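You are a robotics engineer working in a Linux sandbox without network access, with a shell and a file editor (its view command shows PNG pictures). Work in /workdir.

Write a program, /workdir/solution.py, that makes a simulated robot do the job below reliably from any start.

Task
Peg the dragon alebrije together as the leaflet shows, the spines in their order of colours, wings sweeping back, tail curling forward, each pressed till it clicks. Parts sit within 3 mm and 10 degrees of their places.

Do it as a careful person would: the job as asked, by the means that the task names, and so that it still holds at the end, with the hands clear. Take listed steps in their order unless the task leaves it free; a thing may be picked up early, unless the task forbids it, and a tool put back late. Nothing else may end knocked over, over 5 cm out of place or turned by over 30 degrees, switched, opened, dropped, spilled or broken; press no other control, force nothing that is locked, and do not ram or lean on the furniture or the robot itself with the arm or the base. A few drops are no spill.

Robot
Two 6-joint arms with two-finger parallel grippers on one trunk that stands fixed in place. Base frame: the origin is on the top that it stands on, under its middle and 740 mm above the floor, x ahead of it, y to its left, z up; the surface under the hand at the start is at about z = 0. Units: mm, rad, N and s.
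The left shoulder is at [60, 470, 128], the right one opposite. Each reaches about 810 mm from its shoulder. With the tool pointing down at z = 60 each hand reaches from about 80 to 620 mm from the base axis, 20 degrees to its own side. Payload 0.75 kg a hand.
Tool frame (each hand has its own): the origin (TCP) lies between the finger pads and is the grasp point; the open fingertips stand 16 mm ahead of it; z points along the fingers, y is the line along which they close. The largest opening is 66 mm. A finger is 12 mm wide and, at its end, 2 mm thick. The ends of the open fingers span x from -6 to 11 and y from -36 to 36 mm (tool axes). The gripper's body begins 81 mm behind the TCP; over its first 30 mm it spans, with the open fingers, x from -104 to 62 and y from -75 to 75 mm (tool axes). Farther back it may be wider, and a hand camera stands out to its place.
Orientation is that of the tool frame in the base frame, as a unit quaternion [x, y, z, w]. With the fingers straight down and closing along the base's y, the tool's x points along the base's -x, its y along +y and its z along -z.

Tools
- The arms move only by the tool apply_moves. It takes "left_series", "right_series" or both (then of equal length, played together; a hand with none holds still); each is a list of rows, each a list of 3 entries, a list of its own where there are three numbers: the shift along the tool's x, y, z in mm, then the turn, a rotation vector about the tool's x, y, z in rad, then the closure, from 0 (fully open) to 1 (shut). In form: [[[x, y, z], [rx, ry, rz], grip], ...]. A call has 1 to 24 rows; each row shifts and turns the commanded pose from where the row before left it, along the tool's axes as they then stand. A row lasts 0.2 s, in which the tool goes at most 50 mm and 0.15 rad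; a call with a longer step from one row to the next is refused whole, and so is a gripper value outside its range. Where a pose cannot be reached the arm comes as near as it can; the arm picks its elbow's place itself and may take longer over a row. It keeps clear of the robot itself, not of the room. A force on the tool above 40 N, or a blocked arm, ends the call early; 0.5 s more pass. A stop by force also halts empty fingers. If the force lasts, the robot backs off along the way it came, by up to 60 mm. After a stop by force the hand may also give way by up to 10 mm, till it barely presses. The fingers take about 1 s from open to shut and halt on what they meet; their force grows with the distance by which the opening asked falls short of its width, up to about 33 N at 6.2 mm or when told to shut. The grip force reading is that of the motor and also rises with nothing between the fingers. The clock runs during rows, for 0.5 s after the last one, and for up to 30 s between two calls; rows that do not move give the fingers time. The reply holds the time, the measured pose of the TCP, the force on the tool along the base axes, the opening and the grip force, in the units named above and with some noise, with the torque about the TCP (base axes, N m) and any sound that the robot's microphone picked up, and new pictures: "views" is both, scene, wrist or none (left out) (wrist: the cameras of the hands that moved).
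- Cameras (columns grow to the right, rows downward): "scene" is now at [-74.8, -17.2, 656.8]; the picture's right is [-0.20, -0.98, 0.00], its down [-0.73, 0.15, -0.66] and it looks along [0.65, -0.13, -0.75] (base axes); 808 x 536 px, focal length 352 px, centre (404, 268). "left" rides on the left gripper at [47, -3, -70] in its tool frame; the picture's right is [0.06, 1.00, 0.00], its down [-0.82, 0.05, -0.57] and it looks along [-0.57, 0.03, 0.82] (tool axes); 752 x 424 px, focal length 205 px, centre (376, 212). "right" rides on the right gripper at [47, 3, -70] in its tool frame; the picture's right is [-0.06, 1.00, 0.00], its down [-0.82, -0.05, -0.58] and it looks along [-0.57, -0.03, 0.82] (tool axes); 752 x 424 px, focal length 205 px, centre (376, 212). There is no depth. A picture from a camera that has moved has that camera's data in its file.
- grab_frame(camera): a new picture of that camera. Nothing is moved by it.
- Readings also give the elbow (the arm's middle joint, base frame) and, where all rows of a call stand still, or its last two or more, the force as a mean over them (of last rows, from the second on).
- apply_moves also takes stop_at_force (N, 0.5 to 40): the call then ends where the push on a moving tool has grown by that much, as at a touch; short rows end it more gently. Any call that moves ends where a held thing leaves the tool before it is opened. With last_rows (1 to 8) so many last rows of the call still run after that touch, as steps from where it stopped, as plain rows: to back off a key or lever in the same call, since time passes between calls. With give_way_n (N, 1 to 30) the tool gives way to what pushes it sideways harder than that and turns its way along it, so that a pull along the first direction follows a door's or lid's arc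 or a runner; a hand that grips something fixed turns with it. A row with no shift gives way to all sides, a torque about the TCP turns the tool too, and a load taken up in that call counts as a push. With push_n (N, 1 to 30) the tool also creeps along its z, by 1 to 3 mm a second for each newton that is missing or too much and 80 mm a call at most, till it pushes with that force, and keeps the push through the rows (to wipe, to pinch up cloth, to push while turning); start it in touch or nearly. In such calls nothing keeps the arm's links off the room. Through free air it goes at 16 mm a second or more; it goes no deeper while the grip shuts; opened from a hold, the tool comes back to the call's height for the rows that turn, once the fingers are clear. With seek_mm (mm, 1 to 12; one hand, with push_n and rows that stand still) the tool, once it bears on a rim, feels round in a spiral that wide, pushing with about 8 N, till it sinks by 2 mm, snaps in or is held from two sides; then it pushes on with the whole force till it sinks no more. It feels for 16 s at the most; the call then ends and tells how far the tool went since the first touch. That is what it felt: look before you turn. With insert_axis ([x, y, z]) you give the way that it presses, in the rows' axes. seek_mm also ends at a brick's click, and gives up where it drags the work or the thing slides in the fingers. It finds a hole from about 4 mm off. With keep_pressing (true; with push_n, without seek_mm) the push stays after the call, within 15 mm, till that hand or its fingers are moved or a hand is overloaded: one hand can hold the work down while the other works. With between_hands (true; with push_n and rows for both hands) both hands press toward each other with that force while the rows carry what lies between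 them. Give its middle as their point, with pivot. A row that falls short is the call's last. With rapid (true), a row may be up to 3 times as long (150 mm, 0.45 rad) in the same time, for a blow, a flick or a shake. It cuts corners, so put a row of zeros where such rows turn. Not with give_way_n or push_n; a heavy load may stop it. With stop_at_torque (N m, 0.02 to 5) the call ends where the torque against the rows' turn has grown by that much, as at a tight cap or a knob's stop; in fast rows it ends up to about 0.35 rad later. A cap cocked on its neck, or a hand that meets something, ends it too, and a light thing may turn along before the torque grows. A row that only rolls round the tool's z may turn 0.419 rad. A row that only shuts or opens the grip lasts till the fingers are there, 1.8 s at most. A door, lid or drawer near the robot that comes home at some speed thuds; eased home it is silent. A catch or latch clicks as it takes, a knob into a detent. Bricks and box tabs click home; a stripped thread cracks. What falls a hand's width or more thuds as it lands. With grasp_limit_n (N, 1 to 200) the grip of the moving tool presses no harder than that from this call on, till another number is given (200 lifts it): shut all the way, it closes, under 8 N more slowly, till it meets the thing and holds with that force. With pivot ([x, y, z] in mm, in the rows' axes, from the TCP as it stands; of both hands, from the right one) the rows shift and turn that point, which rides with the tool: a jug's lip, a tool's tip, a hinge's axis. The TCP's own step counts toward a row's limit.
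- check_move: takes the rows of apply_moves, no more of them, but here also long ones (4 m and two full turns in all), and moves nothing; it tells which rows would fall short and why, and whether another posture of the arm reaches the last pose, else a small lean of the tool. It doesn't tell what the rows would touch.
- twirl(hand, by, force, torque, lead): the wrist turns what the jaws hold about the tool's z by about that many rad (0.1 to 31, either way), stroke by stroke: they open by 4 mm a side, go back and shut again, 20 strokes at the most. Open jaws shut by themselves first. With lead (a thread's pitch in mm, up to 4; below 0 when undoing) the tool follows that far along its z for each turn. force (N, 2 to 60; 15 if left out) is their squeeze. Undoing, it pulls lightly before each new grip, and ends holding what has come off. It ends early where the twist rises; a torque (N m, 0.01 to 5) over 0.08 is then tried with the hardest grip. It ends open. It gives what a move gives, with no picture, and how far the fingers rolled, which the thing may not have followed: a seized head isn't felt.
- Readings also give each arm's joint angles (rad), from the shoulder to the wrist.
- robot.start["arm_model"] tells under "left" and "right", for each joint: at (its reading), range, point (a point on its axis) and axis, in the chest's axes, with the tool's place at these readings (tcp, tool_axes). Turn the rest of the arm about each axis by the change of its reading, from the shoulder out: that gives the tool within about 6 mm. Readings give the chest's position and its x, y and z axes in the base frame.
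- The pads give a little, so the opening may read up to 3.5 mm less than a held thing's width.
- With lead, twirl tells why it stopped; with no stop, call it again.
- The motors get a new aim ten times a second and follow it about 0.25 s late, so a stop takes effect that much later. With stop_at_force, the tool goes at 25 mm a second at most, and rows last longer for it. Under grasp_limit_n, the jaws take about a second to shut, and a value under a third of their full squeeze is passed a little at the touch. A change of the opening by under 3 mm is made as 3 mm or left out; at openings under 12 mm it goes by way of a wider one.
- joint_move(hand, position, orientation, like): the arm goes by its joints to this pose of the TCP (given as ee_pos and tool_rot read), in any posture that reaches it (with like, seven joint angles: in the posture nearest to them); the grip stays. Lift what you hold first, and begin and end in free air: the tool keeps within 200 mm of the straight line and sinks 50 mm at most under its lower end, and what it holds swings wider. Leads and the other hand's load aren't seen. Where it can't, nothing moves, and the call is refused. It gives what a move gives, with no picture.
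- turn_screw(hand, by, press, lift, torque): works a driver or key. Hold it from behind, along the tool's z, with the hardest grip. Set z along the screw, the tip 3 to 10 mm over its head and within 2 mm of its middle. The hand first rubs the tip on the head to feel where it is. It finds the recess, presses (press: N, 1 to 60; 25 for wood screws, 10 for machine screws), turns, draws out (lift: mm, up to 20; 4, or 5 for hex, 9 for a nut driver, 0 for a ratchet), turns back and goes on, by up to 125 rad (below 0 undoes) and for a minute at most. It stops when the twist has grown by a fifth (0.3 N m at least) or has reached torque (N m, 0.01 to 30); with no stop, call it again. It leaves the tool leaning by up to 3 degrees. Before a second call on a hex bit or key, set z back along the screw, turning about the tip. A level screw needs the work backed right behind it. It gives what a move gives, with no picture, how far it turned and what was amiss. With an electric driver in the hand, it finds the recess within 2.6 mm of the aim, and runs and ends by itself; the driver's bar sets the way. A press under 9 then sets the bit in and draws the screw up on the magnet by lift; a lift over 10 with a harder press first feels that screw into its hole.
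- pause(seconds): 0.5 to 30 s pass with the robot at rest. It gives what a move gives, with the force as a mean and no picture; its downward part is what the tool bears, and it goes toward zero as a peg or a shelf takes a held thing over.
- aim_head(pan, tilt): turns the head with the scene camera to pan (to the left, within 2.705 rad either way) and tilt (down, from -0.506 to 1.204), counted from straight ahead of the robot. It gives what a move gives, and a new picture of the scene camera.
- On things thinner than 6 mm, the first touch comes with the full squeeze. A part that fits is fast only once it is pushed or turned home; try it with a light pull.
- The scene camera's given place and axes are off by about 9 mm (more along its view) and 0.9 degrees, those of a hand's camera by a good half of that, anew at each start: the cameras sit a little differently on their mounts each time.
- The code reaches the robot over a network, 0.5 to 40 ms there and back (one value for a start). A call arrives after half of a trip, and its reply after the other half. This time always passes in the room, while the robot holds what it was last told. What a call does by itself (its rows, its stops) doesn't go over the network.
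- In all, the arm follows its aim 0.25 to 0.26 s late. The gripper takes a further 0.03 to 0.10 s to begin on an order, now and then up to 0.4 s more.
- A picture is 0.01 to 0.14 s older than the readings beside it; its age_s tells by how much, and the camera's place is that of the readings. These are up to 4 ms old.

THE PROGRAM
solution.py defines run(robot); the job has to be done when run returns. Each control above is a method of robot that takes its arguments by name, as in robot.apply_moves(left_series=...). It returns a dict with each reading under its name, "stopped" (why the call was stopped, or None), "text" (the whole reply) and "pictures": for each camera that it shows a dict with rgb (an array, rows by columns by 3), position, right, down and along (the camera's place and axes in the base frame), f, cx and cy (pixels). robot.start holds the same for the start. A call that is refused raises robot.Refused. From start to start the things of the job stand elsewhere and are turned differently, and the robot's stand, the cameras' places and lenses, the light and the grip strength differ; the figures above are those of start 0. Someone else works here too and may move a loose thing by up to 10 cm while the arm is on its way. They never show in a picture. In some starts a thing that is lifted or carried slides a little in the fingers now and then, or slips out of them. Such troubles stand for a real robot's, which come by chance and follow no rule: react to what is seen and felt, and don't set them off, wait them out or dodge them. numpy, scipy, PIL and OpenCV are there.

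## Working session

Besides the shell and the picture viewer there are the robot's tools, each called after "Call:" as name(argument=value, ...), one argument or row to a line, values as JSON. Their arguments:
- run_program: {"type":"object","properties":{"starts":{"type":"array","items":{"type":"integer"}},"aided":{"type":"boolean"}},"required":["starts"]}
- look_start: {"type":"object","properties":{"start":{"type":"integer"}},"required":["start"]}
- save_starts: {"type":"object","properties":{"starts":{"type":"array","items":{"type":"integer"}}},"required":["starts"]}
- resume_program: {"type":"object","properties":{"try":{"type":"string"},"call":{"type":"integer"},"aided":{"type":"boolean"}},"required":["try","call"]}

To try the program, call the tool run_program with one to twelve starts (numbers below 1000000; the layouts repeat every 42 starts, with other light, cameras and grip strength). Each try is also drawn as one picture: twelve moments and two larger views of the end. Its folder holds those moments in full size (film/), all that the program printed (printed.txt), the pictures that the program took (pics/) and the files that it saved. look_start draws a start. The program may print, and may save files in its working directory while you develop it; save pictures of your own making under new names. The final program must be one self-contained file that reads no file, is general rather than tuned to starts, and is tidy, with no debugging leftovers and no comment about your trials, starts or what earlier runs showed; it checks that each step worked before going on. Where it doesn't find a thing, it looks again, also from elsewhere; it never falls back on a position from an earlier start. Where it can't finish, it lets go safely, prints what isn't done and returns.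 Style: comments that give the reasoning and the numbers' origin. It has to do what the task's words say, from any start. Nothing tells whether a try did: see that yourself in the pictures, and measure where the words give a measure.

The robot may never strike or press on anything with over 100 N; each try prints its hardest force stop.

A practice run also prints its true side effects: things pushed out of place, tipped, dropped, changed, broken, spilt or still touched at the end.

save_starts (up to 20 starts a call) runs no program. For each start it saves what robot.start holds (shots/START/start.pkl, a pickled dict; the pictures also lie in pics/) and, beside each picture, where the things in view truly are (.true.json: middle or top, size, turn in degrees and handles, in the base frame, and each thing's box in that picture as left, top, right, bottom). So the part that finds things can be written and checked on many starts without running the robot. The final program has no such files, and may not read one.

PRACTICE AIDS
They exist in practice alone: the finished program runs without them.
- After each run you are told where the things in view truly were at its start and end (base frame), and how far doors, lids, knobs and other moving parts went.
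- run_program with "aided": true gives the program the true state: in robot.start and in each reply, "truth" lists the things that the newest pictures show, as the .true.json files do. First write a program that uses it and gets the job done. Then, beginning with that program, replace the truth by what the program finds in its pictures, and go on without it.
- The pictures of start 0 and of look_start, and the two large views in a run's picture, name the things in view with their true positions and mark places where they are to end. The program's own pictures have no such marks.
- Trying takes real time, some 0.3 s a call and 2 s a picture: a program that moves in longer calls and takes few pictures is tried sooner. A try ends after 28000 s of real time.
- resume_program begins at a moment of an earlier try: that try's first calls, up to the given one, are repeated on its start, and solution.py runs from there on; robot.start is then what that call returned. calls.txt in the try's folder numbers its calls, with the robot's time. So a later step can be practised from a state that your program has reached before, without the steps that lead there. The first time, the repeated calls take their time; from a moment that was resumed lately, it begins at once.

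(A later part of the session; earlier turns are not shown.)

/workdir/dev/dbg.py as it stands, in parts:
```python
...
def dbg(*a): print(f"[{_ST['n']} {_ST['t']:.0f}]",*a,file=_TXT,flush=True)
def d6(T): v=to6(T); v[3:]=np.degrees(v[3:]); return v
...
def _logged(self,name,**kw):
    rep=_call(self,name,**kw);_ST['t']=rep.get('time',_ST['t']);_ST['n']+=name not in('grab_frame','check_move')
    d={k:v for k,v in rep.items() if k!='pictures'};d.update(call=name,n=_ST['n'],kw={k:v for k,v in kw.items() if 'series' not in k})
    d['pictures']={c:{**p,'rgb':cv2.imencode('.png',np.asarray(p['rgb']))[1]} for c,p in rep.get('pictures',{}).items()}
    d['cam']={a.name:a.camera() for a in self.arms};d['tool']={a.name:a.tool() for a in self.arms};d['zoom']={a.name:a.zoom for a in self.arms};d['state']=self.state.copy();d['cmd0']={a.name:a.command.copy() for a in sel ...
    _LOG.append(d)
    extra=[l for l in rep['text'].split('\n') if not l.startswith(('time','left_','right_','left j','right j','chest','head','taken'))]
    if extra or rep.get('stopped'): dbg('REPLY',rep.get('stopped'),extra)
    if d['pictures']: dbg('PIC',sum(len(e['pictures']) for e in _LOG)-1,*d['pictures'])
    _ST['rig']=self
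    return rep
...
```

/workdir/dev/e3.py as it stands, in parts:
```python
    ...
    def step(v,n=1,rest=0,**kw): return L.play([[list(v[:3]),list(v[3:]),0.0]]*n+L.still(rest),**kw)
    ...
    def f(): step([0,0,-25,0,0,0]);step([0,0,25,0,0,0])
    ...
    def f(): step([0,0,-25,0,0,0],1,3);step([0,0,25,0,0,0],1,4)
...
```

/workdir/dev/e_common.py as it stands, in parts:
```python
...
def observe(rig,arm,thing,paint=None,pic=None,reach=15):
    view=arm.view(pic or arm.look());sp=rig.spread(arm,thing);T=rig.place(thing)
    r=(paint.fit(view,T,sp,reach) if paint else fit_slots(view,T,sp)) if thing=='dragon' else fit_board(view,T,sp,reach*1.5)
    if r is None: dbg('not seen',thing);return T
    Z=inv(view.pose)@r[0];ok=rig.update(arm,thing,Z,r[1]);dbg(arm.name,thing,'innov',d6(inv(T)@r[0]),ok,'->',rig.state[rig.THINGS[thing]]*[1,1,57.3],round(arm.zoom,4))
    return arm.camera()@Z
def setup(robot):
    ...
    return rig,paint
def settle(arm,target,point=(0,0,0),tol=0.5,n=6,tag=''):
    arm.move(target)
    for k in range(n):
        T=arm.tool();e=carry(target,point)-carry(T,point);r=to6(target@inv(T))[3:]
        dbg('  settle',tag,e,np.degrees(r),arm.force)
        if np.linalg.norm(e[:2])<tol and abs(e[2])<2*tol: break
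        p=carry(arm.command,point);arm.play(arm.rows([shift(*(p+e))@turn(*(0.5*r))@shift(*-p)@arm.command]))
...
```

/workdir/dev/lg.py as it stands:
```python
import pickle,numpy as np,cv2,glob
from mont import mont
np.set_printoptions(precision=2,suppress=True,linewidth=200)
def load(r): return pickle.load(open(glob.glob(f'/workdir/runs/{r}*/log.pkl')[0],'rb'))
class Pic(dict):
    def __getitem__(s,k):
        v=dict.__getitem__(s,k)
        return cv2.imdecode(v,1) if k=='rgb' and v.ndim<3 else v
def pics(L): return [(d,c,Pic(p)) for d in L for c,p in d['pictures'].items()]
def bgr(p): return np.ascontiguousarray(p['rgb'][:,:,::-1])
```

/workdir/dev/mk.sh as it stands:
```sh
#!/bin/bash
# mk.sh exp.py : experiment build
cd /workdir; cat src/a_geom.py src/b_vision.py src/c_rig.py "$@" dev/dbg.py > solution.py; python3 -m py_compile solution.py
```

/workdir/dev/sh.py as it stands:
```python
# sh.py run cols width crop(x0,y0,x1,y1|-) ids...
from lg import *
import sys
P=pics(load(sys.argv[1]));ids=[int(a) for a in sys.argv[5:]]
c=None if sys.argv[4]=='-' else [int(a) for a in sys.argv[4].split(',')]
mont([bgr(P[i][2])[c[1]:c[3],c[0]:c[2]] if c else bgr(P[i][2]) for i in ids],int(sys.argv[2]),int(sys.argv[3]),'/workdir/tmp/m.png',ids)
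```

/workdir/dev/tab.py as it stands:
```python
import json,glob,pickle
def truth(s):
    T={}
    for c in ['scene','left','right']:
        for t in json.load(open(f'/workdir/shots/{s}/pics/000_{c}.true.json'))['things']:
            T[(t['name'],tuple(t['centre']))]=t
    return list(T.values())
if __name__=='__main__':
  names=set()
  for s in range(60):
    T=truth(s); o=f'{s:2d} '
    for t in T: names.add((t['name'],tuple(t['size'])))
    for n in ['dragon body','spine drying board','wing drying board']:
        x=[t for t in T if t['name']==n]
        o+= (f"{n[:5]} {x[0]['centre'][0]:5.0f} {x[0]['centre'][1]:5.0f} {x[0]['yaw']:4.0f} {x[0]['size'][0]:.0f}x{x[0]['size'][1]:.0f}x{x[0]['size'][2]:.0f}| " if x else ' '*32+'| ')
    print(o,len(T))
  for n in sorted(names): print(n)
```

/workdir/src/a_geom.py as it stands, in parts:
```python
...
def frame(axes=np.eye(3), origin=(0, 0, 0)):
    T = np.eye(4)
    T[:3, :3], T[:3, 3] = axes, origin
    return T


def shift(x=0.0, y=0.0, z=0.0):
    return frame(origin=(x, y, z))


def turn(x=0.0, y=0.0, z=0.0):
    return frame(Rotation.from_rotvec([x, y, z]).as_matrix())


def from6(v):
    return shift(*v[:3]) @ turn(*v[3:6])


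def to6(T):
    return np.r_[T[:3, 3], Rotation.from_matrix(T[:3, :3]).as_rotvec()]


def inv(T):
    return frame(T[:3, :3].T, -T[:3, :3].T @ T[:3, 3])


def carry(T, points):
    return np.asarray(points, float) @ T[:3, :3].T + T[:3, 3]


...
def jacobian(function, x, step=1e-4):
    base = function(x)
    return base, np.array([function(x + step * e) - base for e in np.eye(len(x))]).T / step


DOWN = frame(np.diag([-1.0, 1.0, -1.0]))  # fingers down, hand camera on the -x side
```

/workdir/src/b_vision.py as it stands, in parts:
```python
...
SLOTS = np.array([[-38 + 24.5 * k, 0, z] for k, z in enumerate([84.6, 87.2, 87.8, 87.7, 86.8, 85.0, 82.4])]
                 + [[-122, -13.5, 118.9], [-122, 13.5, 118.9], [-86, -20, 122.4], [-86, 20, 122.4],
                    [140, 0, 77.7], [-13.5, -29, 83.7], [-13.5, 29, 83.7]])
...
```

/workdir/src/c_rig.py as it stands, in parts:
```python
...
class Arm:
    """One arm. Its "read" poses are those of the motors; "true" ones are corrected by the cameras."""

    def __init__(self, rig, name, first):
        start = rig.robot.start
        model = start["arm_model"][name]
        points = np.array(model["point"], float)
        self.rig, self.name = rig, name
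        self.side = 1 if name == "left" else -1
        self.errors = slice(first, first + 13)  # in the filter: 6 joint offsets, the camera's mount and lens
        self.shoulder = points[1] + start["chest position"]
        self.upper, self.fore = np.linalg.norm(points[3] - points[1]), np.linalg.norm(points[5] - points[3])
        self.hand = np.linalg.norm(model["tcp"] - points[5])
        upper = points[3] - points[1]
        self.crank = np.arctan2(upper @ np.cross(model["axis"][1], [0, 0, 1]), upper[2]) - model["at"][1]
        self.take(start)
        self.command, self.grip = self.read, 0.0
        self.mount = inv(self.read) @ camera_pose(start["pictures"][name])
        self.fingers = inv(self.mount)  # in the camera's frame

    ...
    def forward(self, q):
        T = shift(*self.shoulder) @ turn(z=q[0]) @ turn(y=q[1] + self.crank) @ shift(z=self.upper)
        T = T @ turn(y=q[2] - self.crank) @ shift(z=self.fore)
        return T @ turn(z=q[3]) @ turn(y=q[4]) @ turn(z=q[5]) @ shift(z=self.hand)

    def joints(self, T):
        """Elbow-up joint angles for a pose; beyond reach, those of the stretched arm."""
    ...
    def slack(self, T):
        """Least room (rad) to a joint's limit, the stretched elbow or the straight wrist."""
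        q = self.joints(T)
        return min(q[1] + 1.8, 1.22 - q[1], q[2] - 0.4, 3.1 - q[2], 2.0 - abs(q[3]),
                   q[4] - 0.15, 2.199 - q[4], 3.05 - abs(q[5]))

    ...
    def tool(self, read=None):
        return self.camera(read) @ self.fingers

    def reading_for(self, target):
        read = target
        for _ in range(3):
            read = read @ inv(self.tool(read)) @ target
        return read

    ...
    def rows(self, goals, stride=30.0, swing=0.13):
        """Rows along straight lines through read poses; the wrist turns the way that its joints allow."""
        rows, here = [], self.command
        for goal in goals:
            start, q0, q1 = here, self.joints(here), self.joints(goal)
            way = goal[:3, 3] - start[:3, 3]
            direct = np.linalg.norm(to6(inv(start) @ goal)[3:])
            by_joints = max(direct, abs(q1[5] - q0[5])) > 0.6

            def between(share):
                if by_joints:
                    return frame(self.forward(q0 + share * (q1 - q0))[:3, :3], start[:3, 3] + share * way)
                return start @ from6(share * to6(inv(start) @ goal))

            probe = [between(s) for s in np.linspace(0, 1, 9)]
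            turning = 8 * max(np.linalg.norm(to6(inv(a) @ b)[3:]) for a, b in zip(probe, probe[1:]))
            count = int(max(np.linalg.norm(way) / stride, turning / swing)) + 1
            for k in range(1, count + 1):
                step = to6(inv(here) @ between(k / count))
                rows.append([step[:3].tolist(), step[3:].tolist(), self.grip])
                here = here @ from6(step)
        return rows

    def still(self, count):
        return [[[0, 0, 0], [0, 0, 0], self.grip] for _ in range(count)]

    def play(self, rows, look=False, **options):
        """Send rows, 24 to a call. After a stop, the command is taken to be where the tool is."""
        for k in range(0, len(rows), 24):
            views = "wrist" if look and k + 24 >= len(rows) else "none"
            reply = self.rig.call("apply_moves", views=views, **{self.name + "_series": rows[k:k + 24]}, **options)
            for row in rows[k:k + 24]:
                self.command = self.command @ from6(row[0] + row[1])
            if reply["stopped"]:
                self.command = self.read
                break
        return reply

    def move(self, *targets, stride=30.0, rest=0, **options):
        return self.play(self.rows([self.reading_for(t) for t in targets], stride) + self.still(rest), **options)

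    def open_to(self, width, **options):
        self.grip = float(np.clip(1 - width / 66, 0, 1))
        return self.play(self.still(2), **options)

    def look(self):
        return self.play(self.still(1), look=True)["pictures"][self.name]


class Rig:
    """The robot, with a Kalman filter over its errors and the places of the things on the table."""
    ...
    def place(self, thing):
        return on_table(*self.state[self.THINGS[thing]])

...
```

Call:
run_program(
  starts=[6],
)

```text
start 6: the program ran to its end; ended at 189 s after 135 calls; force stops 0; side effects: none; picture: runs/013_start6/film.png
truly, at the start (base frame, mm): dragon body middle [296.0, 48.0, 62.0], turned 103.0 degrees; red spine middle [341.0, 402.0, 28.0], turned -87.0 degrees; orange spine middle [283.0, 374.0, 31.0], turned -87.0 degrees; yellow spine middle [347.0, 302.0, 34.0], turned -87.0 degrees; green spine middle [288.0, 274.0, 35.0], turned -87.0 degrees; blue spine middle [280.0, 424.0, 34.0], turned -87.0 degrees; purple spine middle [344.0, 352.0, 31.0], turned -87.0 degrees; pink spine middle [285.0, 324.0, 28.0], turned -87.0 degrees; white horn middle [147.0, -324.0, 34.0], turned -55.0 degrees; yellow ear middle [91.0, -242.0, 39.0], turned -55.0 degrees; orange wing middle [142.0, -246.0, 56.0], turned -55.0 degrees; white horn middle [176.0, -365.0, 34.0], turned -55.0 degrees; yellow ear middle [119.0, -283.0, 39.0], turned -55.0 degrees; orange wing middle [175.0, -223.0, 56.0], turned -55.0 degrees; green tail middle [225.0, -322.0, 63.0], turned -55.0 degrees; spine drying board middle [314.0, 351.0, 9.0], turned -87.0 degrees
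truly, at the end (base frame, mm): dragon body middle [296.0, 48.0, 62.0], turned 103.0 degrees; red spine middle [341.0, 402.0, 28.0], turned -87.0 degrees; orange spine middle [283.0, 374.0, 31.0], turned -87.0 degrees; yellow spine middle [347.0, 302.0, 34.0], turned -87.0 degrees; green spine middle [288.0, 274.0, 35.0], turned -87.0 degrees; blue spine middle [280.0, 424.0, 34.0], turned -87.0 degrees; purple spine middle [344.0, 352.0, 31.0], turned -87.0 degrees; pink spine middle [285.0, 324.0, 28.0], turned -87.0 degrees; white horn middle [147.0, -324.0, 34.0], turned -55.0 degrees; yellow ear middle [91.0, -242.0, 39.0], turned -55.0 degrees; orange wing middle [142.0, -246.0, 56.0], turned -55.0 degrees; white horn middle [176.0, -365.0, 34.0], turned -55.0 degrees; yellow ear middle [119.0, -283.0, 39.0], turned -55.0 degrees; orange wing middle [175.0, -223.0, 56.0], turned -55.0 degrees; green tail middle [225.0, -322.0, 63.0], turned -55.0 degrees; leaflet middle [557.0, 66.0, 133.0], turned -97.0 degrees
```

```bash
cd /workdir; sed 's/  */ /g' runs/013_start6/dbg.txt | cut -c1-300
```

```text
[3 8] rot 0.0004 0.5889761888368935
[4 14] rot 0.0014 1.2514090513535572
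[5 19] rot 0.004 4.182038490656522
[6 24] rot 0.014 13.772722388220387
[9 36] z 0.04 0.0
[11 47] z 0.14 0.09583333333333262
[13 57] z 0.26 0.3229166666666667
[15 68] z 0.54 0.5104166666666666
[35 83] plain x [-0.58 -0.38 -0.27 -0.11 -0.14 -0.16 -0.77 0.05 0.05 -0.12] 
 y [-2.17 -1.48 -2.18 -2.02 -1.93 -1.51 -0.55 -0.51 -0.51 -0.98] 
 z [53.6 52.8 52.2 51.4 52.1 52.7 54.8 53.4 52.4 51.4] 
 qstd [0.66 0.87 2.92 0.87 2.07 1.15]
[55 112] rest x [ 0.07 -0.06 -0.13 -1.35 -1.28 -1.59 -1.4 -1.25 -0.72 -0.73] 
 y [-0.92 -1.49 -1.61 -1.05 -0.6 -1.96 -1.9 -2.06 -2.42 -1.69] 
 z [50.8 49.6 48.5 52.6 53.1 51.1 49.9 50.6 51.1 51.7] 
 qstd [0.78 0.68 4.28 0.4 2.79 0.78]
[75 143] 5s x [-0.64 -0.68 -0.48 -0.42 -0.51 -0.45 -0.48 -0.54 -0.37 -0.44] 
 y [-1.66 -2.2 -1.51 -1.7 -1.73 -1.92 -1.51 -1.63 -1.16 -1.29] 
 z [51.6 50. 51. 50.4 50.8 49.7 50.6 51.2 52. 51.6] 
 qstd [0.23 1.06 1.58 0.52 1.73 0.77]
[95 158] diag x [-0.34 -0.3 -0.42 -0.95 -0.75 -0.81 -0.71 -0.29 1.1 1.3 ] 
 y [-0.94 -0.72 -0.34 -1.34 -0.96 -0.77 -0.43 -0.4 -0.5 0.19] 
 z [48.1 48.5 50.3 46.9 46.2 47. 48.7 48.2 49.1 48.3] 
 qstd [0.67 0.62 3.51 0.66 2.03 1.1 ]
[135 189] rot x [ 0.71 0.25 -0.39 -1.06 -0.89 -0.43 -1.27 -0.78 -1.05 -0.33] 
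 y [-0.62 -1.49 -1.79 -2. -1.53 -2.33 -1.65 -0.87 -1.69 -1.99] 
 z [49.7 51.4 50.4 49.6 51.5 51.6 53.2 53.6 50.4 50.4] 
 qstd [1.25 1.48 4.01 2.81 3.56 4.24]
```

```bash
cd /workdir
cd dev; python3 - <<'E'
from tab import truth
o=[]
for s in range(42):
    t=[t for t in truth(s) if t['name']=='dragon body'][0]
    o.append(f"{s}:({t['centre'][0]:.0f},{t['centre'][1]:.0f},{t['yaw']:.0f})")
print(' '.join(o))
E
python3 sh.py 010 2 800 250,110,530,424 13 15
```

```text
0:(364,-81,84) 1:(179,27,-81) 2:(203,-167,176) 3:(241,-11,-166) 4:(240,33,144) 5:(291,-23,79) 6:(296,48,103) 7:(298,-7,69) 8:(276,-155,-14) 9:(219,-46,51) 10:(292,-106,74) 11:(252,61,158) 12:(299,32,95) 13:(276,20,-145) 14:(305,-84,157) 15:(174,-52,106) 16:(251,11,-160) 17:(304,37,-134) 18:(259,49,155) 19:(272,45,23) 20:(252,-147,-18) 21:(228,88,-131) 22:(238,2,-116) 23:(261,-41,36) 24:(220,-120,123) 25:(282,15,154) 26:(273,-23,-109) 27:(280,-50,-102) 28:(280,-55,136) 29:(223,-2,128) 30:(252,-58,-87) 31:(236,-104,50) 32:(324,-4,-117) 33:(203,-15,66) 34:(249,49,-129) 35:(251,52,-47) 36:(239,-75,-4) 37:(276,-98,-127) 38:(314,95,-161) 39:(241,-72,-158) 40:(232,41,147) 41:(221,-112,-69)
```

View /workdir/tmp/m.png

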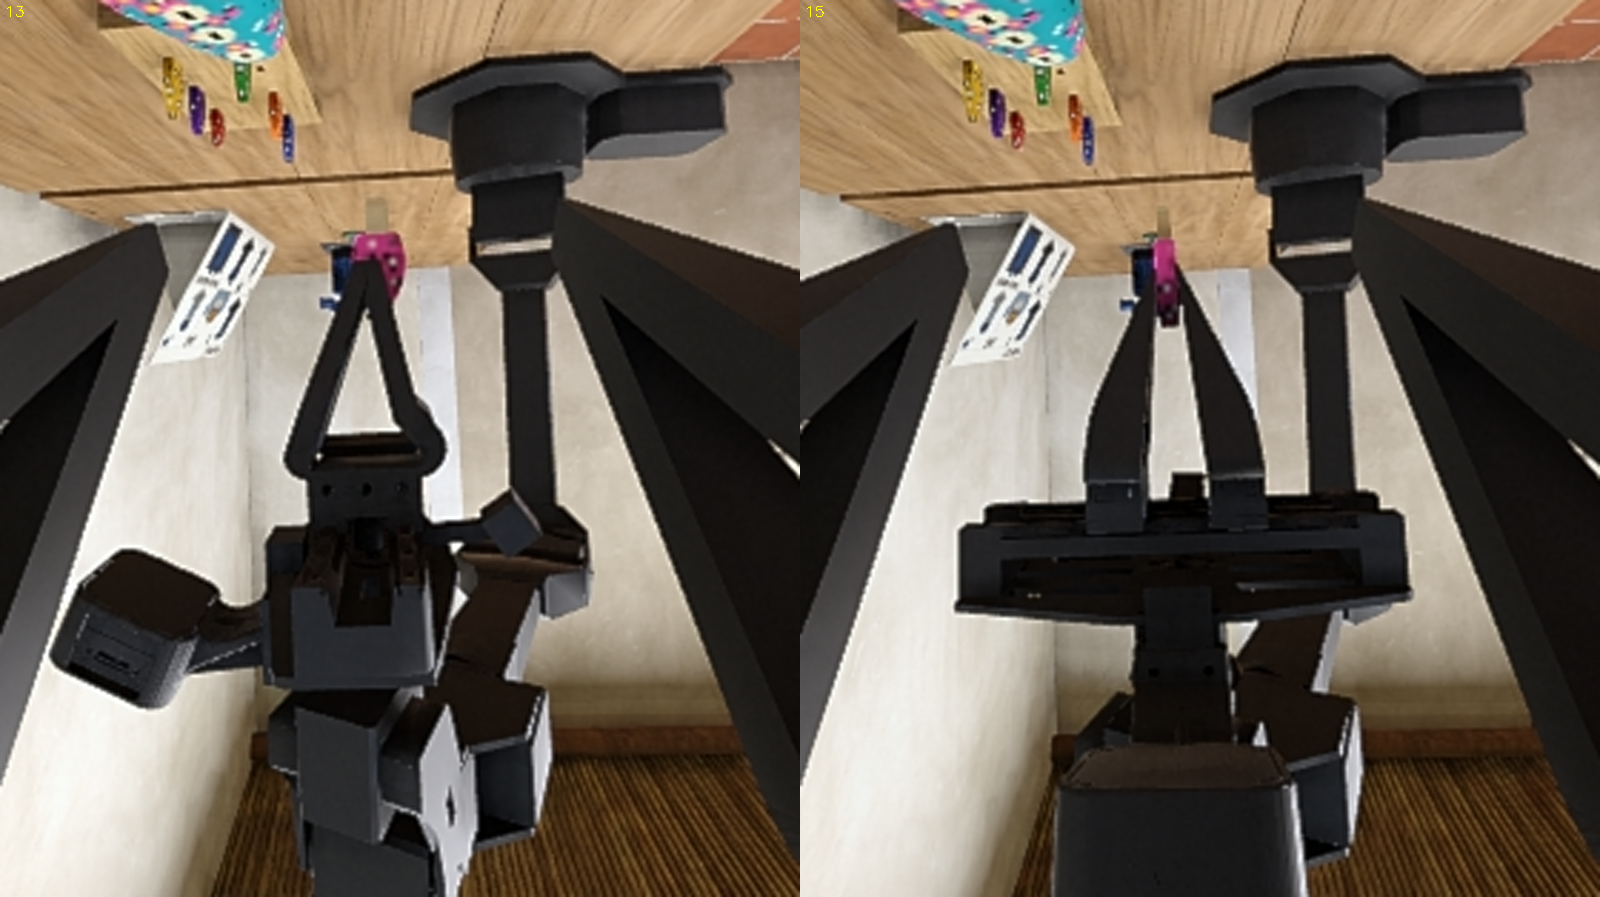

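```bash
cd /workdir; python3 - <<'E'
s=open('src/c_rig.py').read()
s=s.replace('''    """One arm. Its "read" poses are those of the motors; "true" ones are corrected by the cameras."""
''','''    """One arm. Its "read" poses are those of the motors; "true" ones are corrected by the cameras."""
    # Friction: a joint that turns back rests until its aim has moved this far (rad; measured, on the low side).
    BACKLASH = np.array([0.003, 0.014, 0.014, 0.005, 0.007, 0.006])
''')
s=s.replace('''        self.command, self.grip = self.read, 0.0
''','''        self.command, self.grip = self.read, 0.0
        self.taken_up = self.BACKLASH / 2
''')
s=s.replace('''                step = to6(inv(here) @ between(k / count))
''','''                step = to6(inv(here) @ between(k / count))
                step[:3] = step[:3].round(1)  # as the robot rounds them
''')
s=s.replace('''                self.command = self.command @ from6(row[0] + row[1])
''','''                before, self.command = self.joints(self.command), self.command @ from6(row[0] + row[1])
                self.taken_up = np.clip(self.taken_up + self.joints(self.command) - before, 0, self.BACKLASH)
''')
s=s.replace('''    def open_to(''','''    def turn_joints(self, by, stride=3.0, **options):
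        """Turn the joints by small angles. A row is off by about 5 % of its length, so rows are short."""
        by = by + np.where(by > 5e-4, self.BACKLASH - self.taken_up, np.where(by < -5e-4, -self.taken_up, 0))
        q = self.joints(self.command)
        return self.play(self.rows([self.forward(q + by) @ inv(self.forward(q)) @ self.command], stride), **options)

    def step_to(self, target, **options):
        return self.turn_joints(self.joints(self.reading_for(target)) - self.joints(self.read), **options)

    def steer(self, point, goal, **options):
        """Bring a point that rides with the tool down to a goal, correcting sideways by the wrist alone.

        The wrist has the least backlash and the finest steps; shoulder and elbow never turn back.
        """
        q, error = self.joints(self.read), goal - carry(self.tool(), point)
        by = self.joints(shift(z=min(error[2], 0)) @ self.read) - q
        J = jacobian(lambda a: carry(self.forward(a), point)[:2], q)[1]
        by[3:5] += np.linalg.solve(J[:, 3:5], error[:2])
        return self.turn_joints(by, **options)

    def open_to(''')
open('src/c_rig.py','w').write(s)
s=open('dev/e_common.py').read()
s=s[:s.index('def settle')]
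s+='''
def descend(arm,target,point=(0,0,0),top=30,tol=0.3,n=5,first=True):
    if first: arm.move(shift(z=top+25)@target,shift(z=top)@target)
    arm.step_to(shift(z=12)@target);goal=carry(target,point);log=[]
    for k in range(n+2):
        e=carry(arm.tool(),point)-goal;log.append(e.round(1).tolist())
        if k>1 and np.linalg.norm(e[:2])<tol and e[2]<0.8: break
        arm.steer(point,goal+[0,0,(5,0)[k>0]])
    dbg('  descend',log,d6(inv(target)@arm.tool())[3:])
def pick(rig,L,xy,G,opening=30):
    name=L.name+' board';B=rig.place(name);L.open_to(opening);part=B@shift(*xy,18)
    L.move(shift(z=130)@part@G,shift(z=45)@part@G,rest=1);B=observe(rig,L,name);part=B@shift(*xy,18)
    descend(L,part@G,tol=0.5,first=False)
    held=inv(L.tool())@part;L.open_to(0);dbg('closed',L.opening,L.force,d6(G@held),d6(inv(part@G)@L.tool()))
    held=inv(G)@shift(*(to6(G@held)[:3]*[1,0,1]))
    T=L.tool()
    for h in(6,12,20): L.step_to(shift(z=h)@T);dbg('lift',d6(inv(T)@L.tool()),L.force)
    L.move(shift(z=160)@T);return held
def lookat(point,direction,distance,up=(0,0,1),above=0.5):
    # camera at distance from the point, looking along direction; camera side of the hand toward up
    d=np.array(direction,float);d/=np.linalg.norm(d);x=np.array(up,float)-d*(d@up);x/=np.linalg.norm(x)
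    T=frame(np.c_[x,np.cross(d,x),d])@turn(y=0.61-above)
    return shift(*(np.array(point)-distance*d-carry(T,[47,0,-70.])))@T
'''
open('dev/e_common.py','w').write(s)
E
cat > dev/e4.py <<'E'
def run(robot):
    rig,paint=setup(robot);L,R=rig.arms
    R.move(shift(230,-300,230)@DOWN)
    G=shift(z=22)@DOWN@shift(-2.5,0,0);flip=np.eye(4);slot=3
    held=pick(rig,L,(75,-30),G);D=rig.place('dragon');tip=carry(held,[0,0,-14])
    S=lambda:D@shift(*SLOTS[slot])
    dbg('slack',[L.slack(S()@f@inv(held)) for f in(np.eye(4),turn(z=np.pi))])
    if L.slack(S()@turn(z=np.pi)@inv(held))>L.slack(S()@inv(held)): flip=turn(z=np.pi)
    tgt=lambda x,y,h:S()@shift(x,y,h+14)@flip@inv(held)
    L.move(tgt(0,0,80),tgt(0,0,25),rest=1);D=observe(rig,L,'dragon',paint)
    V=lookat(carry(S(),[0,0,10]),D[:3,:3]@[0,-1,-0.35],125);dbg('R slack',R.slack(V))
    R.move(shift(0,-60,60)@V,V,rest=2);R.look()
    def rep(): 
        p=carry(inv(S()),carry(L.tool(),tip));return p
    for i,(x,y) in enumerate(((0,0),(0,.7),(0,-.7),(.8,0),(-.8,0),(0,1.4),(0,-1.4),(1.6,0),(-1.6,0),(0,0))):
        descend(L,tgt(x,y,4.5),tip,first=False)
        if i==0: R.look();D=observe(rig,L,'dragon',paint)
        tr=[rep().round(1).tolist()]
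        for k in range(5):
            L.play(L.rows([shift(z=-2)@L.command]));tr.append(rep().round(1).tolist())
            if tr[-1][2]>tr[0][2]-2*(k+1)+2.5: break
        dbg('PECK',(x,y),tr,L.force)
        if i in(0,5,7): R.look()
        if i==9: break
        L.step_to(shift(z=12)@L.tool());L.move(tgt(0,0,40));L.move(tgt(0,0,22),stride=6);D=observe(rig,L,'dragon',paint)
    for k in range(16):
        r=L.play(L.rows([shift(z=-2.5)@L.command]));dbg('press',rep(),L.force,L.opening)
        if 'click' in r['text'] or L.force[2]>33: break
    R.look();L.step_to(L.tool());L.open_to(25);L.move(shift(z=80)@L.tool());R.look();observe(rig,L,'dragon',paint)
E
dev/mk.sh dev/e_common.py dev/e4.py
```

```text
(no output)
```

Call:
run_program(
  starts=[3],
  aided=true,
)

```text
start 3: the program ran to its end; ended at 238 s after 212 calls; force stops 0; side effects: none; picture: runs/014_start3/film.png
truly, at the start (base frame, mm): dragon body middle [241.0, -11.0, 62.0], turned -166.0 degrees; red spine middle [277.0, 299.0, 28.0], turned -76.0 degrees; orange spine middle [225.0, 260.0, 31.0], turned -76.0 degrees; yellow spine middle [301.0, 202.0, 34.0], turned -76.0 degrees; green spine middle [249.0, 163.0, 35.0], turned -76.0 degrees; blue spine middle [212.0, 308.0, 34.0], turned -76.0 degrees; purple spine middle [289.0, 250.0, 31.0], turned -76.0 degrees; pink spine middle [237.0, 211.0, 28.0], turned -76.0 degrees; white horn middle [209.0, -376.0, 34.0], turned -59.0 degrees; yellow ear middle [158.0, -291.0, 39.0], turned -59.0 degrees; orange wing middle [208.0, -298.0, 56.0], turned -59.0 degrees; white horn middle [235.0, -419.0, 34.0], turned -59.0 degrees; yellow ear middle [183.0, -334.0, 39.0], turned -59.0 degrees; orange wing middle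 [243.0, -277.0, 56.0], turned -59.0 degrees; green tail middle [287.0, -379.0, 63.0], turned -59.0 degrees; spine drying board middle [260.0, 243.0, 9.0], turned -76.0 degrees
truly, at the end (base frame, mm): dragon body middle [238.0, -5.0, 62.0], turned -169.0 degrees; red spine middle [276.0, 298.0, 28.0], turned -76.0 degrees; orange spine middle [224.0, 260.0, 31.0], turned -76.0 degrees; yellow spine middle [300.0, 201.0, 34.0], turned -76.0 degrees; green spine middle [102.0, -196.0, 10.0], turned -137.0 degrees; blue spine middle [212.0, 308.0, 34.0], turned -76.0 degrees; purple spine middle [288.0, 250.0, 31.0], turned -76.0 degrees; pink spine middle [236.0, 211.0, 28.0], turned -76.0 degrees; white horn middle [208.0, -377.0, 34.0], turned -58.0 degrees; yellow ear middle [154.0, -292.0, 39.0], turned -58.0 degrees; orange wing middle [205.0, -298.0, 56.0], turned -58.0 degrees; white horn middle [234.0, -419.0, 34.0], turned -58.0 degrees; yellow ear middle [181.0, -334.0, 39.0], turned -58.0 degrees; orange wing middle [235.0, -279.0, 56.0], turned -58.0 degrees; green tail middle [285.0, -378.0, 63.0], turned -58.0 degrees; wing drying board middle [224.0, -337.0, 9.0], turned -58.0 degrees
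```

```bash
cd /workdir; sed 's/  */ /g' runs/014_start3/dbg.txt | grep -v 'PIC.*left' | cut -c1-250
```

```text
[4 7] left dragon innov [21.41 13.15 0.35 3.21 -3.58 -1.47] True -> [ 242.37 -2.78 -166.71] 0.9981
[6 10] left dragon innov [-0.57 -2.08 -1.55 -0.09 0.31 -0.3 ] True -> [ 246.03 -5.65 -166.01] 1.0003
[9 17] left left board innov [-5.95 2.62 1.13 -0.02 -0.13 0.28] True -> [258.74 249.85 -75.43] 1.0016
[11 22] left left board innov [-2.44 -1.13 -0.12 0.34 -0.05 0.03] True -> [255.97 249.28 -75.42] 1.0013
[13 24] left left board innov [-0.12 0. 0.25 0.33 -0.03 -0.09] True -> [255.87 248.76 -75.26] 0.9999
[13 24] fingers [ 2.73 -0.17 1.16 0.31 -0.01 -0.17] cal [-0.02 0.14 -0.19 3.22 2.41 -1.19] [ 1.97 -0.02 -1.52 -0.42 0.53 -0.2 ]
[15 28] PIC 5 right
[15 28] right dragon innov [ 6.19 11.93 -0.52 0.67 0.57 0.04] True -> [ 236.25 -6.87 -166.22] 0.9993
[16 30] REPLY None ['right hand out of reach, approached as far as the arm can: row 4 (row 4: the arm is stretched; short by 8.0 mm and 0.087 rad)']
[17 30] PIC 6 right
[17 30] right dragon innov [ 1. 0.79 -1.3 -0.2 0.16 -0.01] True -> [ 236.12 -7.69 -165.93] 1.0025
[20 37] PIC 7 right
[20 37] right right board innov [-3.06 0.55 -0.05 -0.04 -0.02 0.09] True -> [ 225.68 -333.66 -58.9 ] 1.0024
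[22 41] PIC 8 right
[22 41] right right board innov [-1.68 -1.86 -0.07 -0.01 0.05 -0.17] True -> [ 224.72 -334.95 -59.02] 1.0023
[23 42] REPLY stopped in row 5 (right hand): the arm was blocked (arm near the robot's body); the commanded pose is now the measured one ["right hand out of reach, approached as far as the arm can: row 5 (row 5: the arm would meet the robot's body; s
[24 43] REPLY None ['stops so far: 1']
[24 43] PIC 9 right
[24 43] right right board innov [ 5.22 4.57 -4.79 0.98 0.74 0.61] False -> [ 231.33 -337.07 -58.41] 1.0023
[24 43] fingers [-0.49 -5.49 1.5 0.57 -0.04 0.18] cal [ 0.37 -0.01 0.57 0.74 -0.88 0.84] [ 2.56 0.85 -2.2 0.84 -0.04 0.19]
[25 45] REPLY None ['stops so far: 1']
[26 47] REPLY None ['stops so far: 1']
[27 51] REPLY None ['stops so far: 1']
[28 52] REPLY None ['stops so far: 1']
[28 52] left left board innov [ 0.07 0.09 -0.57 -0.06 0.1 0.04] True -> [253.38 246.03 -75.44] 1.0
[29 55] REPLY None ['stops so far: 1']
[30 56] REPLY None ['stops so far: 1']
[31 57] REPLY None ['stops so far: 1']
[31 57] descend [[0.0, -0.7, 12.0], [0.9, 1.0, 4.1], [0.1, 0.0, -0.7]] [ 0.23 0.28 -0.15]
[32 58] REPLY None ['stops so far: 1']
[32 58] closed 6.8 [ 0.17 -0.13 5.66] [ 0.12 0.03 0.64 0.23 -0.28 -0.15] [ 0.39 -0.52 1.29 0.5 0.23 -0.22]
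[33 60] REPLY None ['stops so far: 1']
[33 60] lift [ 0.5 -0.02 -4.22 -0.06 0.58 -0.22] [ 1.2 -0.9 -5.3]
[34 61] REPLY None ['stops so far: 1']
[34 61] lift [ -0.43 -1.15 -11.67 0.12 -0.11 0.48] [-0.2 -0.7 -7.5]
[35 62] REPLY None ['stops so far: 1']
[35 62] lift [ 0.78 0.08 -20.02 -0.19 -0.06 -0.01] [-0.3 0.2 -5.9]
[36 64] REPLY None ['stops so far: 1']
[36 64] slack [np.float64(0.662518048398661), np.float64(0.6618593333604956)]
[37 68] REPLY None ['stops so far: 1']
[38 68] REPLY None ['stops so far: 1']
[38 68] left dragon innov [ 0.19 -0.12 0.08 -0.1 0.04 0. ] True -> [ 235.01 -7.95 -165.89] 0.9998
[38 68] R slack 0.024710726816373096
[39 74] REPLY None ['stops so far: 1']
[40 74] REPLY None ['stops so far: 1']
[40 74] PIC 12 right
[41 75] REPLY None ['stops so far: 1']
[42 76] REPLY None ['stops so far: 1']
[43 78] REPLY None ['stops so far: 1']
[44 78] REPLY None ['stops so far: 1']
[45 79] REPLY None ['stops so far: 1']
[46 80] REPLY None ['stops so far: 1']
[47 81] REPLY None ['stops so far: 1']
[48 82] REPLY None ['stops so far: 1']
[48 82] descend [[-1.0, 2.0, 5.1], [-0.1, 0.4, 4.6], [0.8, -1.1, 2.7], [0.6, -1.0, 2.6], [0.5, -0.8, 2.2], [0.3, 0.2, -0.8], [0.3, 0.2, -1.1]] [ 0.6 -0.74 0.21]
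[49 82] REPLY None ['stops so far: 1']
[49 82] PIC 13 right
[50 83] REPLY None ['stops so far: 1']
[50 83] left dragon innov [-0.34 -0.07 -0.21 -0.04 0.08 0.07] True -> [ 234.94 -7.94 -165.87] 0.9998
[51 84] REPLY None ['stops so far: 1']
[52 85] REPLY None ['stops so far: 1']
[53 86] REPLY None ['stops so far: 1']
[53 86] PECK (0, 0) [[2.0, -1.5, 0.4], [2.1, -1.8, -1.6], [2.1, -1.8, -1.6], [2.0, -1.7, -1.6]] [ 2.6 -8.3 10.6]
[54 86] REPLY None ['stops so far: 1']
[54 86] PIC 15 right
[55 89] REPLY None ['stops so far: 1']
[56 89] REPLY None ['stops so far: 1']
[57 91] REPLY None ['stops so far: 1']
[58 91] REPLY None ['stops so far: 1']
[58 91] left dragon innov [-0.14 -0.22 -0.17 -0.09 0.01 0. ] True -> [ 234.94 -7.96 -165.86] 0.9998
[59 93] REPLY None ['stops so far: 1']
[60 94] REPLY None ['stops so far: 1']
[61 95] REPLY None ['stops so far: 1']
[62 96] REPLY None ['stops so far: 1']
[63 97] REPLY None ['stops so far: 1']
[64 98] REPLY None ['stops so far: 1']
[65 98] REPLY None ['stops so far: 1']
[66 99] REPLY None ['stops so far: 1']
[66 99] descend [[0.6, 0.5, 6.0], [-0.7, 0.1, 6.2], [-1.0, -0.3, 0.9], [-0.9, -0.2, 0.8], [1.4, -0.7, 0.1], [0.0, 2.2, -3.8], [-1.7, 1.5, -3.9]] [ 0.1 -0. 0.23]
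[67 100] REPLY None ['stops so far: 1']
[68 101] REPLY None ['stops so far: 1']
[68 101] PECK (0, 0.7) [[0.2, 1.3, 0.7], [-0.0, 3.1, 0.7], [-0.2, 3.6, -0.3]] [ 2.3 -8. 3.4]
[69 103] REPLY None ['stops so far: 1']
[70 104] REPLY None ['stops so far: 1']
[71 105] REPLY None ['stops so far: 1']
[72 106] REPLY None ['stops so far: 1']
[72 106] left dragon innov [-0.14 -0.14 0.01 -0.09 0.01 0.05] True -> [ 234.98 -8.01 -165.85] 0.9997
[73 107] REPLY None ['stops so far: 1']
[74 108] REPLY None ['stops so far: 1']
[75 109] REPLY None ['stops so far: 1']
[76 110] REPLY None ['stops so far: 1']
[77 111] REPLY None ['stops so far: 1']
[78 111] REPLY None ['stops so far: 1']
[79 112] REPLY None ['stops so far: 1']
[80 113] REPLY None ['stops so far: 1']
[80 113] descend [[-0.7, -0.1, 4.4], [0.3, -0.2, 4.2], [0.6, 0.1, 2.2], [-0.3, 1.3, 0.5], [-0.8, -0.2, 0.2], [1.0, 0.2, -1.5], [0.4, 0.4, -2.0]] [ 0.23 -0.22 0.27]
[81 114] REPLY None ['stops so far: 1']
[82 114] REPLY None ['stops so far: 1']
[82 114] PECK (0, -0.7) [[0.5, -0.7, 2.6], [0.5, -0.4, 2.5], [0.2, 0.7, 2.3]] [ 1.3 -6.8 3.9]
[83 116] REPLY None ['stops so far: 1']
[84 117] REPLY None ['stops so far: 1']
[85 118] REPLY None ['stops so far: 1']
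[86 119] REPLY None ['stops so far: 1']
[86 119] left dragon innov [-0.21 -0.34 0.03 -0.09 0.05 -0.04] True -> [ 235.01 -8.02 -165.85] 0.9997
[87 121] REPLY None ['stops so far: 1']
[88 122] REPLY None ['stops so far: 1']
[89 123] REPLY None ['stops so far: 1']
[90 124] REPLY None ['stops so far: 1']
[91 125] REPLY None ['stops so far: 1']
[92 126] REPLY None ['stops so far: 1']
[93 126] REPLY None ['stops so far: 1']
[94 127] REPLY None ['stops so far: 1']
[94 127] descend [[1.0, -0.7, 12.7], [-1.0, 0.4, 5.5], [-0.4, 0.2, 1.1], [0.1, 0.4, -0.1], [-0.1, -0.7, -2.1], [-0.5, 2.6, -3.5], [-0.5, -0.9, -3.6]] [ 0.28 -0.02 0.41]
[95 128] REPLY None ['stops so far: 1']
[96 129] REPLY None ['stops so far: 1']
[97 129] REPLY None ['stops so far: 1']
[98 130] REPLY None ['stops so far: 1']
[99 131] REPLY None ['stops so far: 1']
[99 131] PECK (0.8, 0) [[0.7, 1.0, 0.4], [0.9, -0.0, -0.7], [0.7, 0.3, -1.7], [0.5, 0.4, -3.7], [0.2, -0.1, -6.7], [0.1, -0.1, -7.8]] [-1.4 4.2 1.7]
[100 133] REPLY None ['stops so far: 1']
[101 134] REPLY None ['stops so far: 1']
[102 135] REPLY None ['stops so far: 1']
[103 136] REPLY None ['stops so far: 1']
[103 136] left dragon innov [ 0.1 -1.56 -0.05 -0.06 0.04 -0.73] True -> [ 234.45 -6.69 -166.57] 0.9995
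[104 137] REPLY None ['stops so far: 1']
[105 138] REPLY None ['stops so far: 1']
[106 140] REPLY None ['stops so far: 1']
[107 140] REPLY None ['stops so far: 1']
[108 141] REPLY None ['stops so far: 1']
[109 142] REPLY None ['stops so far: 1']
[110 143] REPLY None ['stops so far: 1']
[111 143] REPLY None ['stops so far: 1']
[111 143] descend [[-0.8, -0.1, 7.2], [2.1, 0.5, 6.3], [-1.1, 0.3, -0.5], [-1.1, 0.9, 1.1], [1.2, -0.8, 1.0], [-0.9, -0.0, -0.2], [1.5, -0.4, -0.7]] [ 0.61 -0.47 0.32]
[112 144] REPLY None ['stops so far: 1']
[113 145] REPLY None ['stops so far: 1']
[113 145] PECK (-0.8, 0) [[-0.3, -2.3, 1.8], [-0.2, -2.4, 1.9], [-0.6, -1.7, 0.5]] [ 1.4 -6.7 2.6]
[114 147] REPLY None ['stops so far: 1']
[115 148] REPLY None ['stops so far: 1']
[116 149] REPLY None ['stops so far: 1']
[117 150] REPLY None ['stops so far: 1']
[117 150] left dragon innov [-0.16 -0.34 -0.1 -0.07 0.03 0.03] True -> [ 234.47 -6.6 -166.55] 0.9995
[118 151] REPLY None ['stops so far: 1']
[119 152] REPLY None ['stops so far: 1']
[120 154] REPLY None ['stops so far: 1']
[121 154] REPLY None ['stops so far: 1']
[122 155] REPLY None ['stops so far: 1']
[123 156] REPLY None ['stops so far: 1']
[124 156] REPLY None ['stops so far: 1']
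[124 156] descend [[-0.6, 0.9, 6.7], [0.0, 0.4, 4.7], [-0.8, -0.0, 0.5], [-0.8, 1.0, 0.6], [1.0, 0.3, 0.6], [0.5, -0.8, 0.4], [-0.2, 0.0, -0.7]] [-0.11 0.27 0.44]
[125 157] REPLY None ['stops so far: 1']
[126 158] REPLY None ['stops so far: 1']
[127 159] REPLY None ['stops so far: 1']
[128 159] REPLY None ['stops so far: 1']
[129 160] REPLY None ['stops so far: 1']
[129 160] PECK (0, 1.4) [[0.2, 1.4, 3.8], [0.1, 0.9, 1.9], [0.1, 0.8, -0.0], [0.3, 1.6, -1.1], [0.4, 0.8, -2.5], [0.2, 1.5, -3.4]] [ 1.5 -7. 2.9]
[130 161] REPLY None ['stops so far: 1']
[130 161] PIC 21 right
[131 163] REPLY None ['stops so far: 1']
[132 164] REPLY None ['stops so far: 1']
[133 165] REPLY None ['stops so far: 1']
[134 166] REPLY None ['stops so far: 1']
[134 166] left dragon innov [-0.04 -0.06 0.06 -0.05 -0.01 0.2 ] True -> [ 234.52 -6.63 -166.48] 0.9994
[135 167] REPLY None ['stops so far: 1']
[136 168] REPLY None ['stops so far: 1']
[137 169] REPLY None ['stops so far: 1']
[138 170] REPLY None ['stops so far: 1']
[139 171] REPLY None ['stops so far: 1']
[140 171] REPLY None ['stops so far: 1']
[141 172] REPLY None ['stops so far: 1']
[142 173] REPLY None ['stops so far: 1']
[142 173] descend [[-0.9, -0.8, 6.8], [1.3, 0.2, 3.9], [-0.4, 0.1, -1.1], [0.3, 0.0, -1.0], [0.3, 0.1, -1.0], [0.3, 0.1, -0.9], [-0.3, -0.1, -1.3]] [ 0.82 -0.49 -0.08]
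[143 174] REPLY None ['stops so far: 1']
[144 174] REPLY None ['stops so far: 1']
[145 175] REPLY None ['stops so far: 1']
[145 175] PECK (0, -1.4) [[0.5, -2.2, 3.5], [0.4, -2.2, 3.5], [0.1, -1.7, 1.4], [0.1, -1.2, 1.3]] [ 1.6 -5.2 2.9]
[146 177] REPLY None ['stops so far: 1']
[147 178] REPLY None ['stops so far: 1']
[148 179] REPLY None ['stops so far: 1']
[149 180] REPLY None ['stops so far: 1']
[149 180] left dragon innov [ 0.02 0.07 -0.2 -0.04 -0.01 0.14] True -> [ 234.52 -6.67 -166.45] 0.9995
[150 182] REPLY None ['stops so far: 1']
[151 183] REPLY None ['stops so far: 1']
[152 184] REPLY None ['stops so far: 1']
[153 185] REPLY None ['stops so far: 1']
[154 185] REPLY None ['stops so far: 1']
[155 186] REPLY None ['stops so far: 1']
[156 187] REPLY None ['stops so far: 1']
[157 188] REPLY None ['stops so far: 1']
[157 188] descend [[0.4, -0.1, 9.4], [-1.3, -1.4, 4.6], [-1.1, -0.3, 1.5], [0.2, 0.2, 1.2], [0.5, -0.5, -1.1], [-0.4, 2.1, -3.8], [-1.0, 1.4, -4.1]] [0.08 0.57 0.54]
[158 189] REPLY None ['stops so far: 1']
[159 189] REPLY None ['stops so far: 1']
[159 189] PECK (1.6, 0) [[0.4, 1.2, 0.6], [0.4, 2.1, 0.3], [0.4, 3.0, 0.3]] [ 0.2 -1.1 3.5]
[160 190] REPLY None ['stops so far: 1']
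[160 190] PIC 24 right
[161 192] REPLY None ['stops so far: 1']
[162 193] REPLY None ['stops so far: 1']
[163 194] REPLY None ['stops so far: 1']
[164 195] REPLY None ['stops so far: 1']
[164 195] left dragon innov [-0.21 0.31 0.06 -0.04 0. 0.03] True -> [ 234.59 -6.75 -166.44] 0.9995
[165 196] REPLY None ['stops so far: 1']
[166 198] REPLY None ['stops so far: 1']
[167 199] REPLY None ['stops so far: 1']
[168 200] REPLY None ['stops so far: 1']
[169 201] REPLY None ['stops so far: 1']
[170 202] REPLY None ['stops so far: 1']
[171 202] REPLY None ['stops so far: 1']
[172 203] REPLY None ['stops so far: 1']
[172 203] descend [[-0.9, 0.2, 8.7], [-1.1, 0.1, 3.4], [1.4, 1.2, 3.6], [0.5, -1.9, 0.0], [-0.9, 1.4, -1.8], [-1.0, 1.7, -1.8], [1.3, -1.7, -1.7]] [ 0.41 -0.1 0.34]
[173 204] REPLY None ['stops so far: 1']
[174 205] REPLY None ['stops so far: 1']
[174 205] PECK (-1.6, 0) [[-0.7, -1.3, 2.1], [-0.8, -1.4, 2.0], [-0.9, -0.5, 1.9]] [ 1. -2.5 2.9]
[175 207] REPLY None ['stops so far: 1']
[176 208] REPLY None ['stops so far: 1']
[177 209] REPLY None ['stops so far: 1']
[178 210] REPLY None ['stops so far: 1']
[178 210] left dragon innov [ 0.02 0.18 -0.06 -0.05 0.04 0.02] True -> [ 234.58 -6.81 -166.43] 0.9995
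[179 211] REPLY None ['stops so far: 1']
[180 212] REPLY None ['stops so far: 1']
[181 213] REPLY None ['stops so far: 1']
[182 214] REPLY None ['stops so far: 1']
[183 215] REPLY None ['stops so far: 1']
[184 216] REPLY None ['stops so far: 1']
[185 217] REPLY None ['stops so far: 1']
[186 217] REPLY None ['stops so far: 1']
[186 217] descend [[1.6, 0.9, 5.7], [-0.3, 1.1, 5.2], [-0.9, -1.6, 0.6], [-1.0, 1.8, -0.8], [0.6, -0.3, -0.7], [-0.1, 1.2, -1.0], [-1.3, -0.3, -0.5]] [ 0.37 -0.02 0.31]
[187 218] REPLY None ['stops so far: 1']
[188 219] REPLY None ['stops so far: 1']
[189 220] REPLY None ['stops so far: 1']
[190 220] REPLY None ['stops so far: 1']
[190 220] PECK (0, 0) [[-0.3, 0.7, 3.9], [-0.1, 2.3, 4.1], [-0.5, 3.1, 2.4], [-0.6, 3.1, -0.2], [-0.6, 3.0, -1.3]] [ 2. -6.8 3. ]
[191 221] REPLY None ['stops so far: 1']
[191 221] press [-0.67 3.29 -1.53] [ 2.2 -8.3 7.4] 6.8
[192 222] REPLY None ['stops so far: 1']
[192 222] press [-0.6 2.76 -1.39] [ 3.4 -7.6 10.4] 6.8
[193 223] REPLY None ['stops so far: 1']
[193 223] press [-0.47 2.77 -1.41] [ 2. -2.9 11.1] 7.0
[194 224] REPLY None ['stops so far: 1']
[194 224] press [-0.18 3.54 -1.66] [ 0.1 0.2 12.3] 7.0
[195 224] REPLY None ['stops so far: 1']
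[195 224] press [ 0.57 4.13 -2.4 ] [-0.7 0.5 12.3] 7.0
[196 225] REPLY None ['stops so far: 1']
[196 225] press [ 0.64 4.72 -2.49] [-0.4 -0.5 16.2] 7.0
[197 226] REPLY None ['stops so far: 1']
[197 226] press [ 0.89 5.73 -2.53] [-0.5 2.9 17.6] 7.0
[198 226] REPLY None ['stops so far: 1']
[198 226] press [ 0.95 6.69 -3.54] [-2. 2.6 19.5] 7.0
[199 227] REPLY None ['stops so far: 1']
[199 227] press [ 0.83 7.02 -4.24] [ 0. -0.9 21.5] 7.0
[200 228] REPLY None ['stops so far: 1']
[200 228] press [ 1.2 7.67 -4.9 ] [ 0.4 -1.7 21.6] 7.0
[201 229] REPLY None ['stops so far: 1']
[201 229] press [ 1.1 7.6 -6.8] [ 0. -2.7 20.3] 7.0
[202 229] REPLY None ['stops so far: 1']
[202 229] press [ 1.26 8.54 -9.84] [-0.4 -3.1 23.6] 7.1
[203 230] REPLY None ['stops so far: 1']
[203 230] press [ 1.07 8.9 -12.24] [-0.1 -1.6 21.4] 7.0
[204 231] REPLY None ['stops so far: 1']
[204 231] press [ 2.46 8.71 -17.37] [ 0.1 -5.6 20. ] 5.3
[205 232] REPLY None ['stops so far: 1']
[205 232] press [ 2.8 8.43 -17.87] [ 0.7 -4.5 20.3] 5.3
[206 232] REPLY None ['stops so far: 1']
[206 232] press [ 2.72 8.42 -17.86] [ 1.6 -5. 23.1] 5.3
[207 233] REPLY None ['stops so far: 1']
[207 233] PIC 27 right
[208 234] REPLY None ['stops so far: 1']
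[209 235] REPLY None ['stops so far: 1']
[210 236] REPLY None ['stops so far: 1']
[211 237] REPLY None ['stops so far: 1']
[211 237] PIC 28 right
[212 238] REPLY None ['stops so far: 1']
[212 238] left dragon innov [ 0.43 -5.57 0.17 -0.03 0.02 -2.23] True -> [ 232.87 -1.58 -168.66] 0.9994
```

```bash
cd /workdir; sed -i "s/'head','taken'))\]/'head','taken','stops so far'))]/" dev/dbg.py; cat > dev/e3.py <<'E'
def run(robot):
    rig=Rig(robot);L,R=rig.arms
    top=shift(230,90,250)@turn(z=0.3)@DOWN
    def step(v,n=1,rest=0,**kw): return L.play([[list(v[:3]),list(v[3:]),0.0]]*n+L.still(rest),**kw)
    L.play(L.rows([shift(z=30)@top,top])+L.still(2))
    step([0,0,0,0,0,0.05])
    def series(name,f,n,js):
        q=[L.joints(L.read)*1e3]
        for k in range(n): f();q.append(L.joints(L.read)*1e3)
        d=np.diff(q,axis=0)
        for j in js: dbg(name,j,d[:,j].round(0).astype(int))
    series('rz.002',lambda:step([0,0,0,0,0,.002]),16,[5])
    series('rz.004',lambda:step([0,0,0,0,0,.004]),16,[5])
    series('rz.01',lambda:step([0,0,0,0,0,.01]),12,[5,0,3,4])
    series('rz.03',lambda:step([0,0,0,0,0,.03]),10,[5,0,3,4])
    series('z2',lambda:step([0,0,2,0,0,0]),10,[0,1,2,3,4,5])
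    series('z2 r1e-3',lambda:step([0,0,2,0,0,1e-3]),10,[0,1,2,3,4,5])
    def pitch(a):
        e=np.zeros(6);e[4]=a;q=L.joints(L.command);L.play(L.rows([L.forward(q+e)@inv(L.forward(q))@L.command]))
    series('pitch',lambda:pitch(-0.002),16,[0,1,2,3,4,5])
E
dev/mk.sh dev/e3.py
```

```text
(no output)
```

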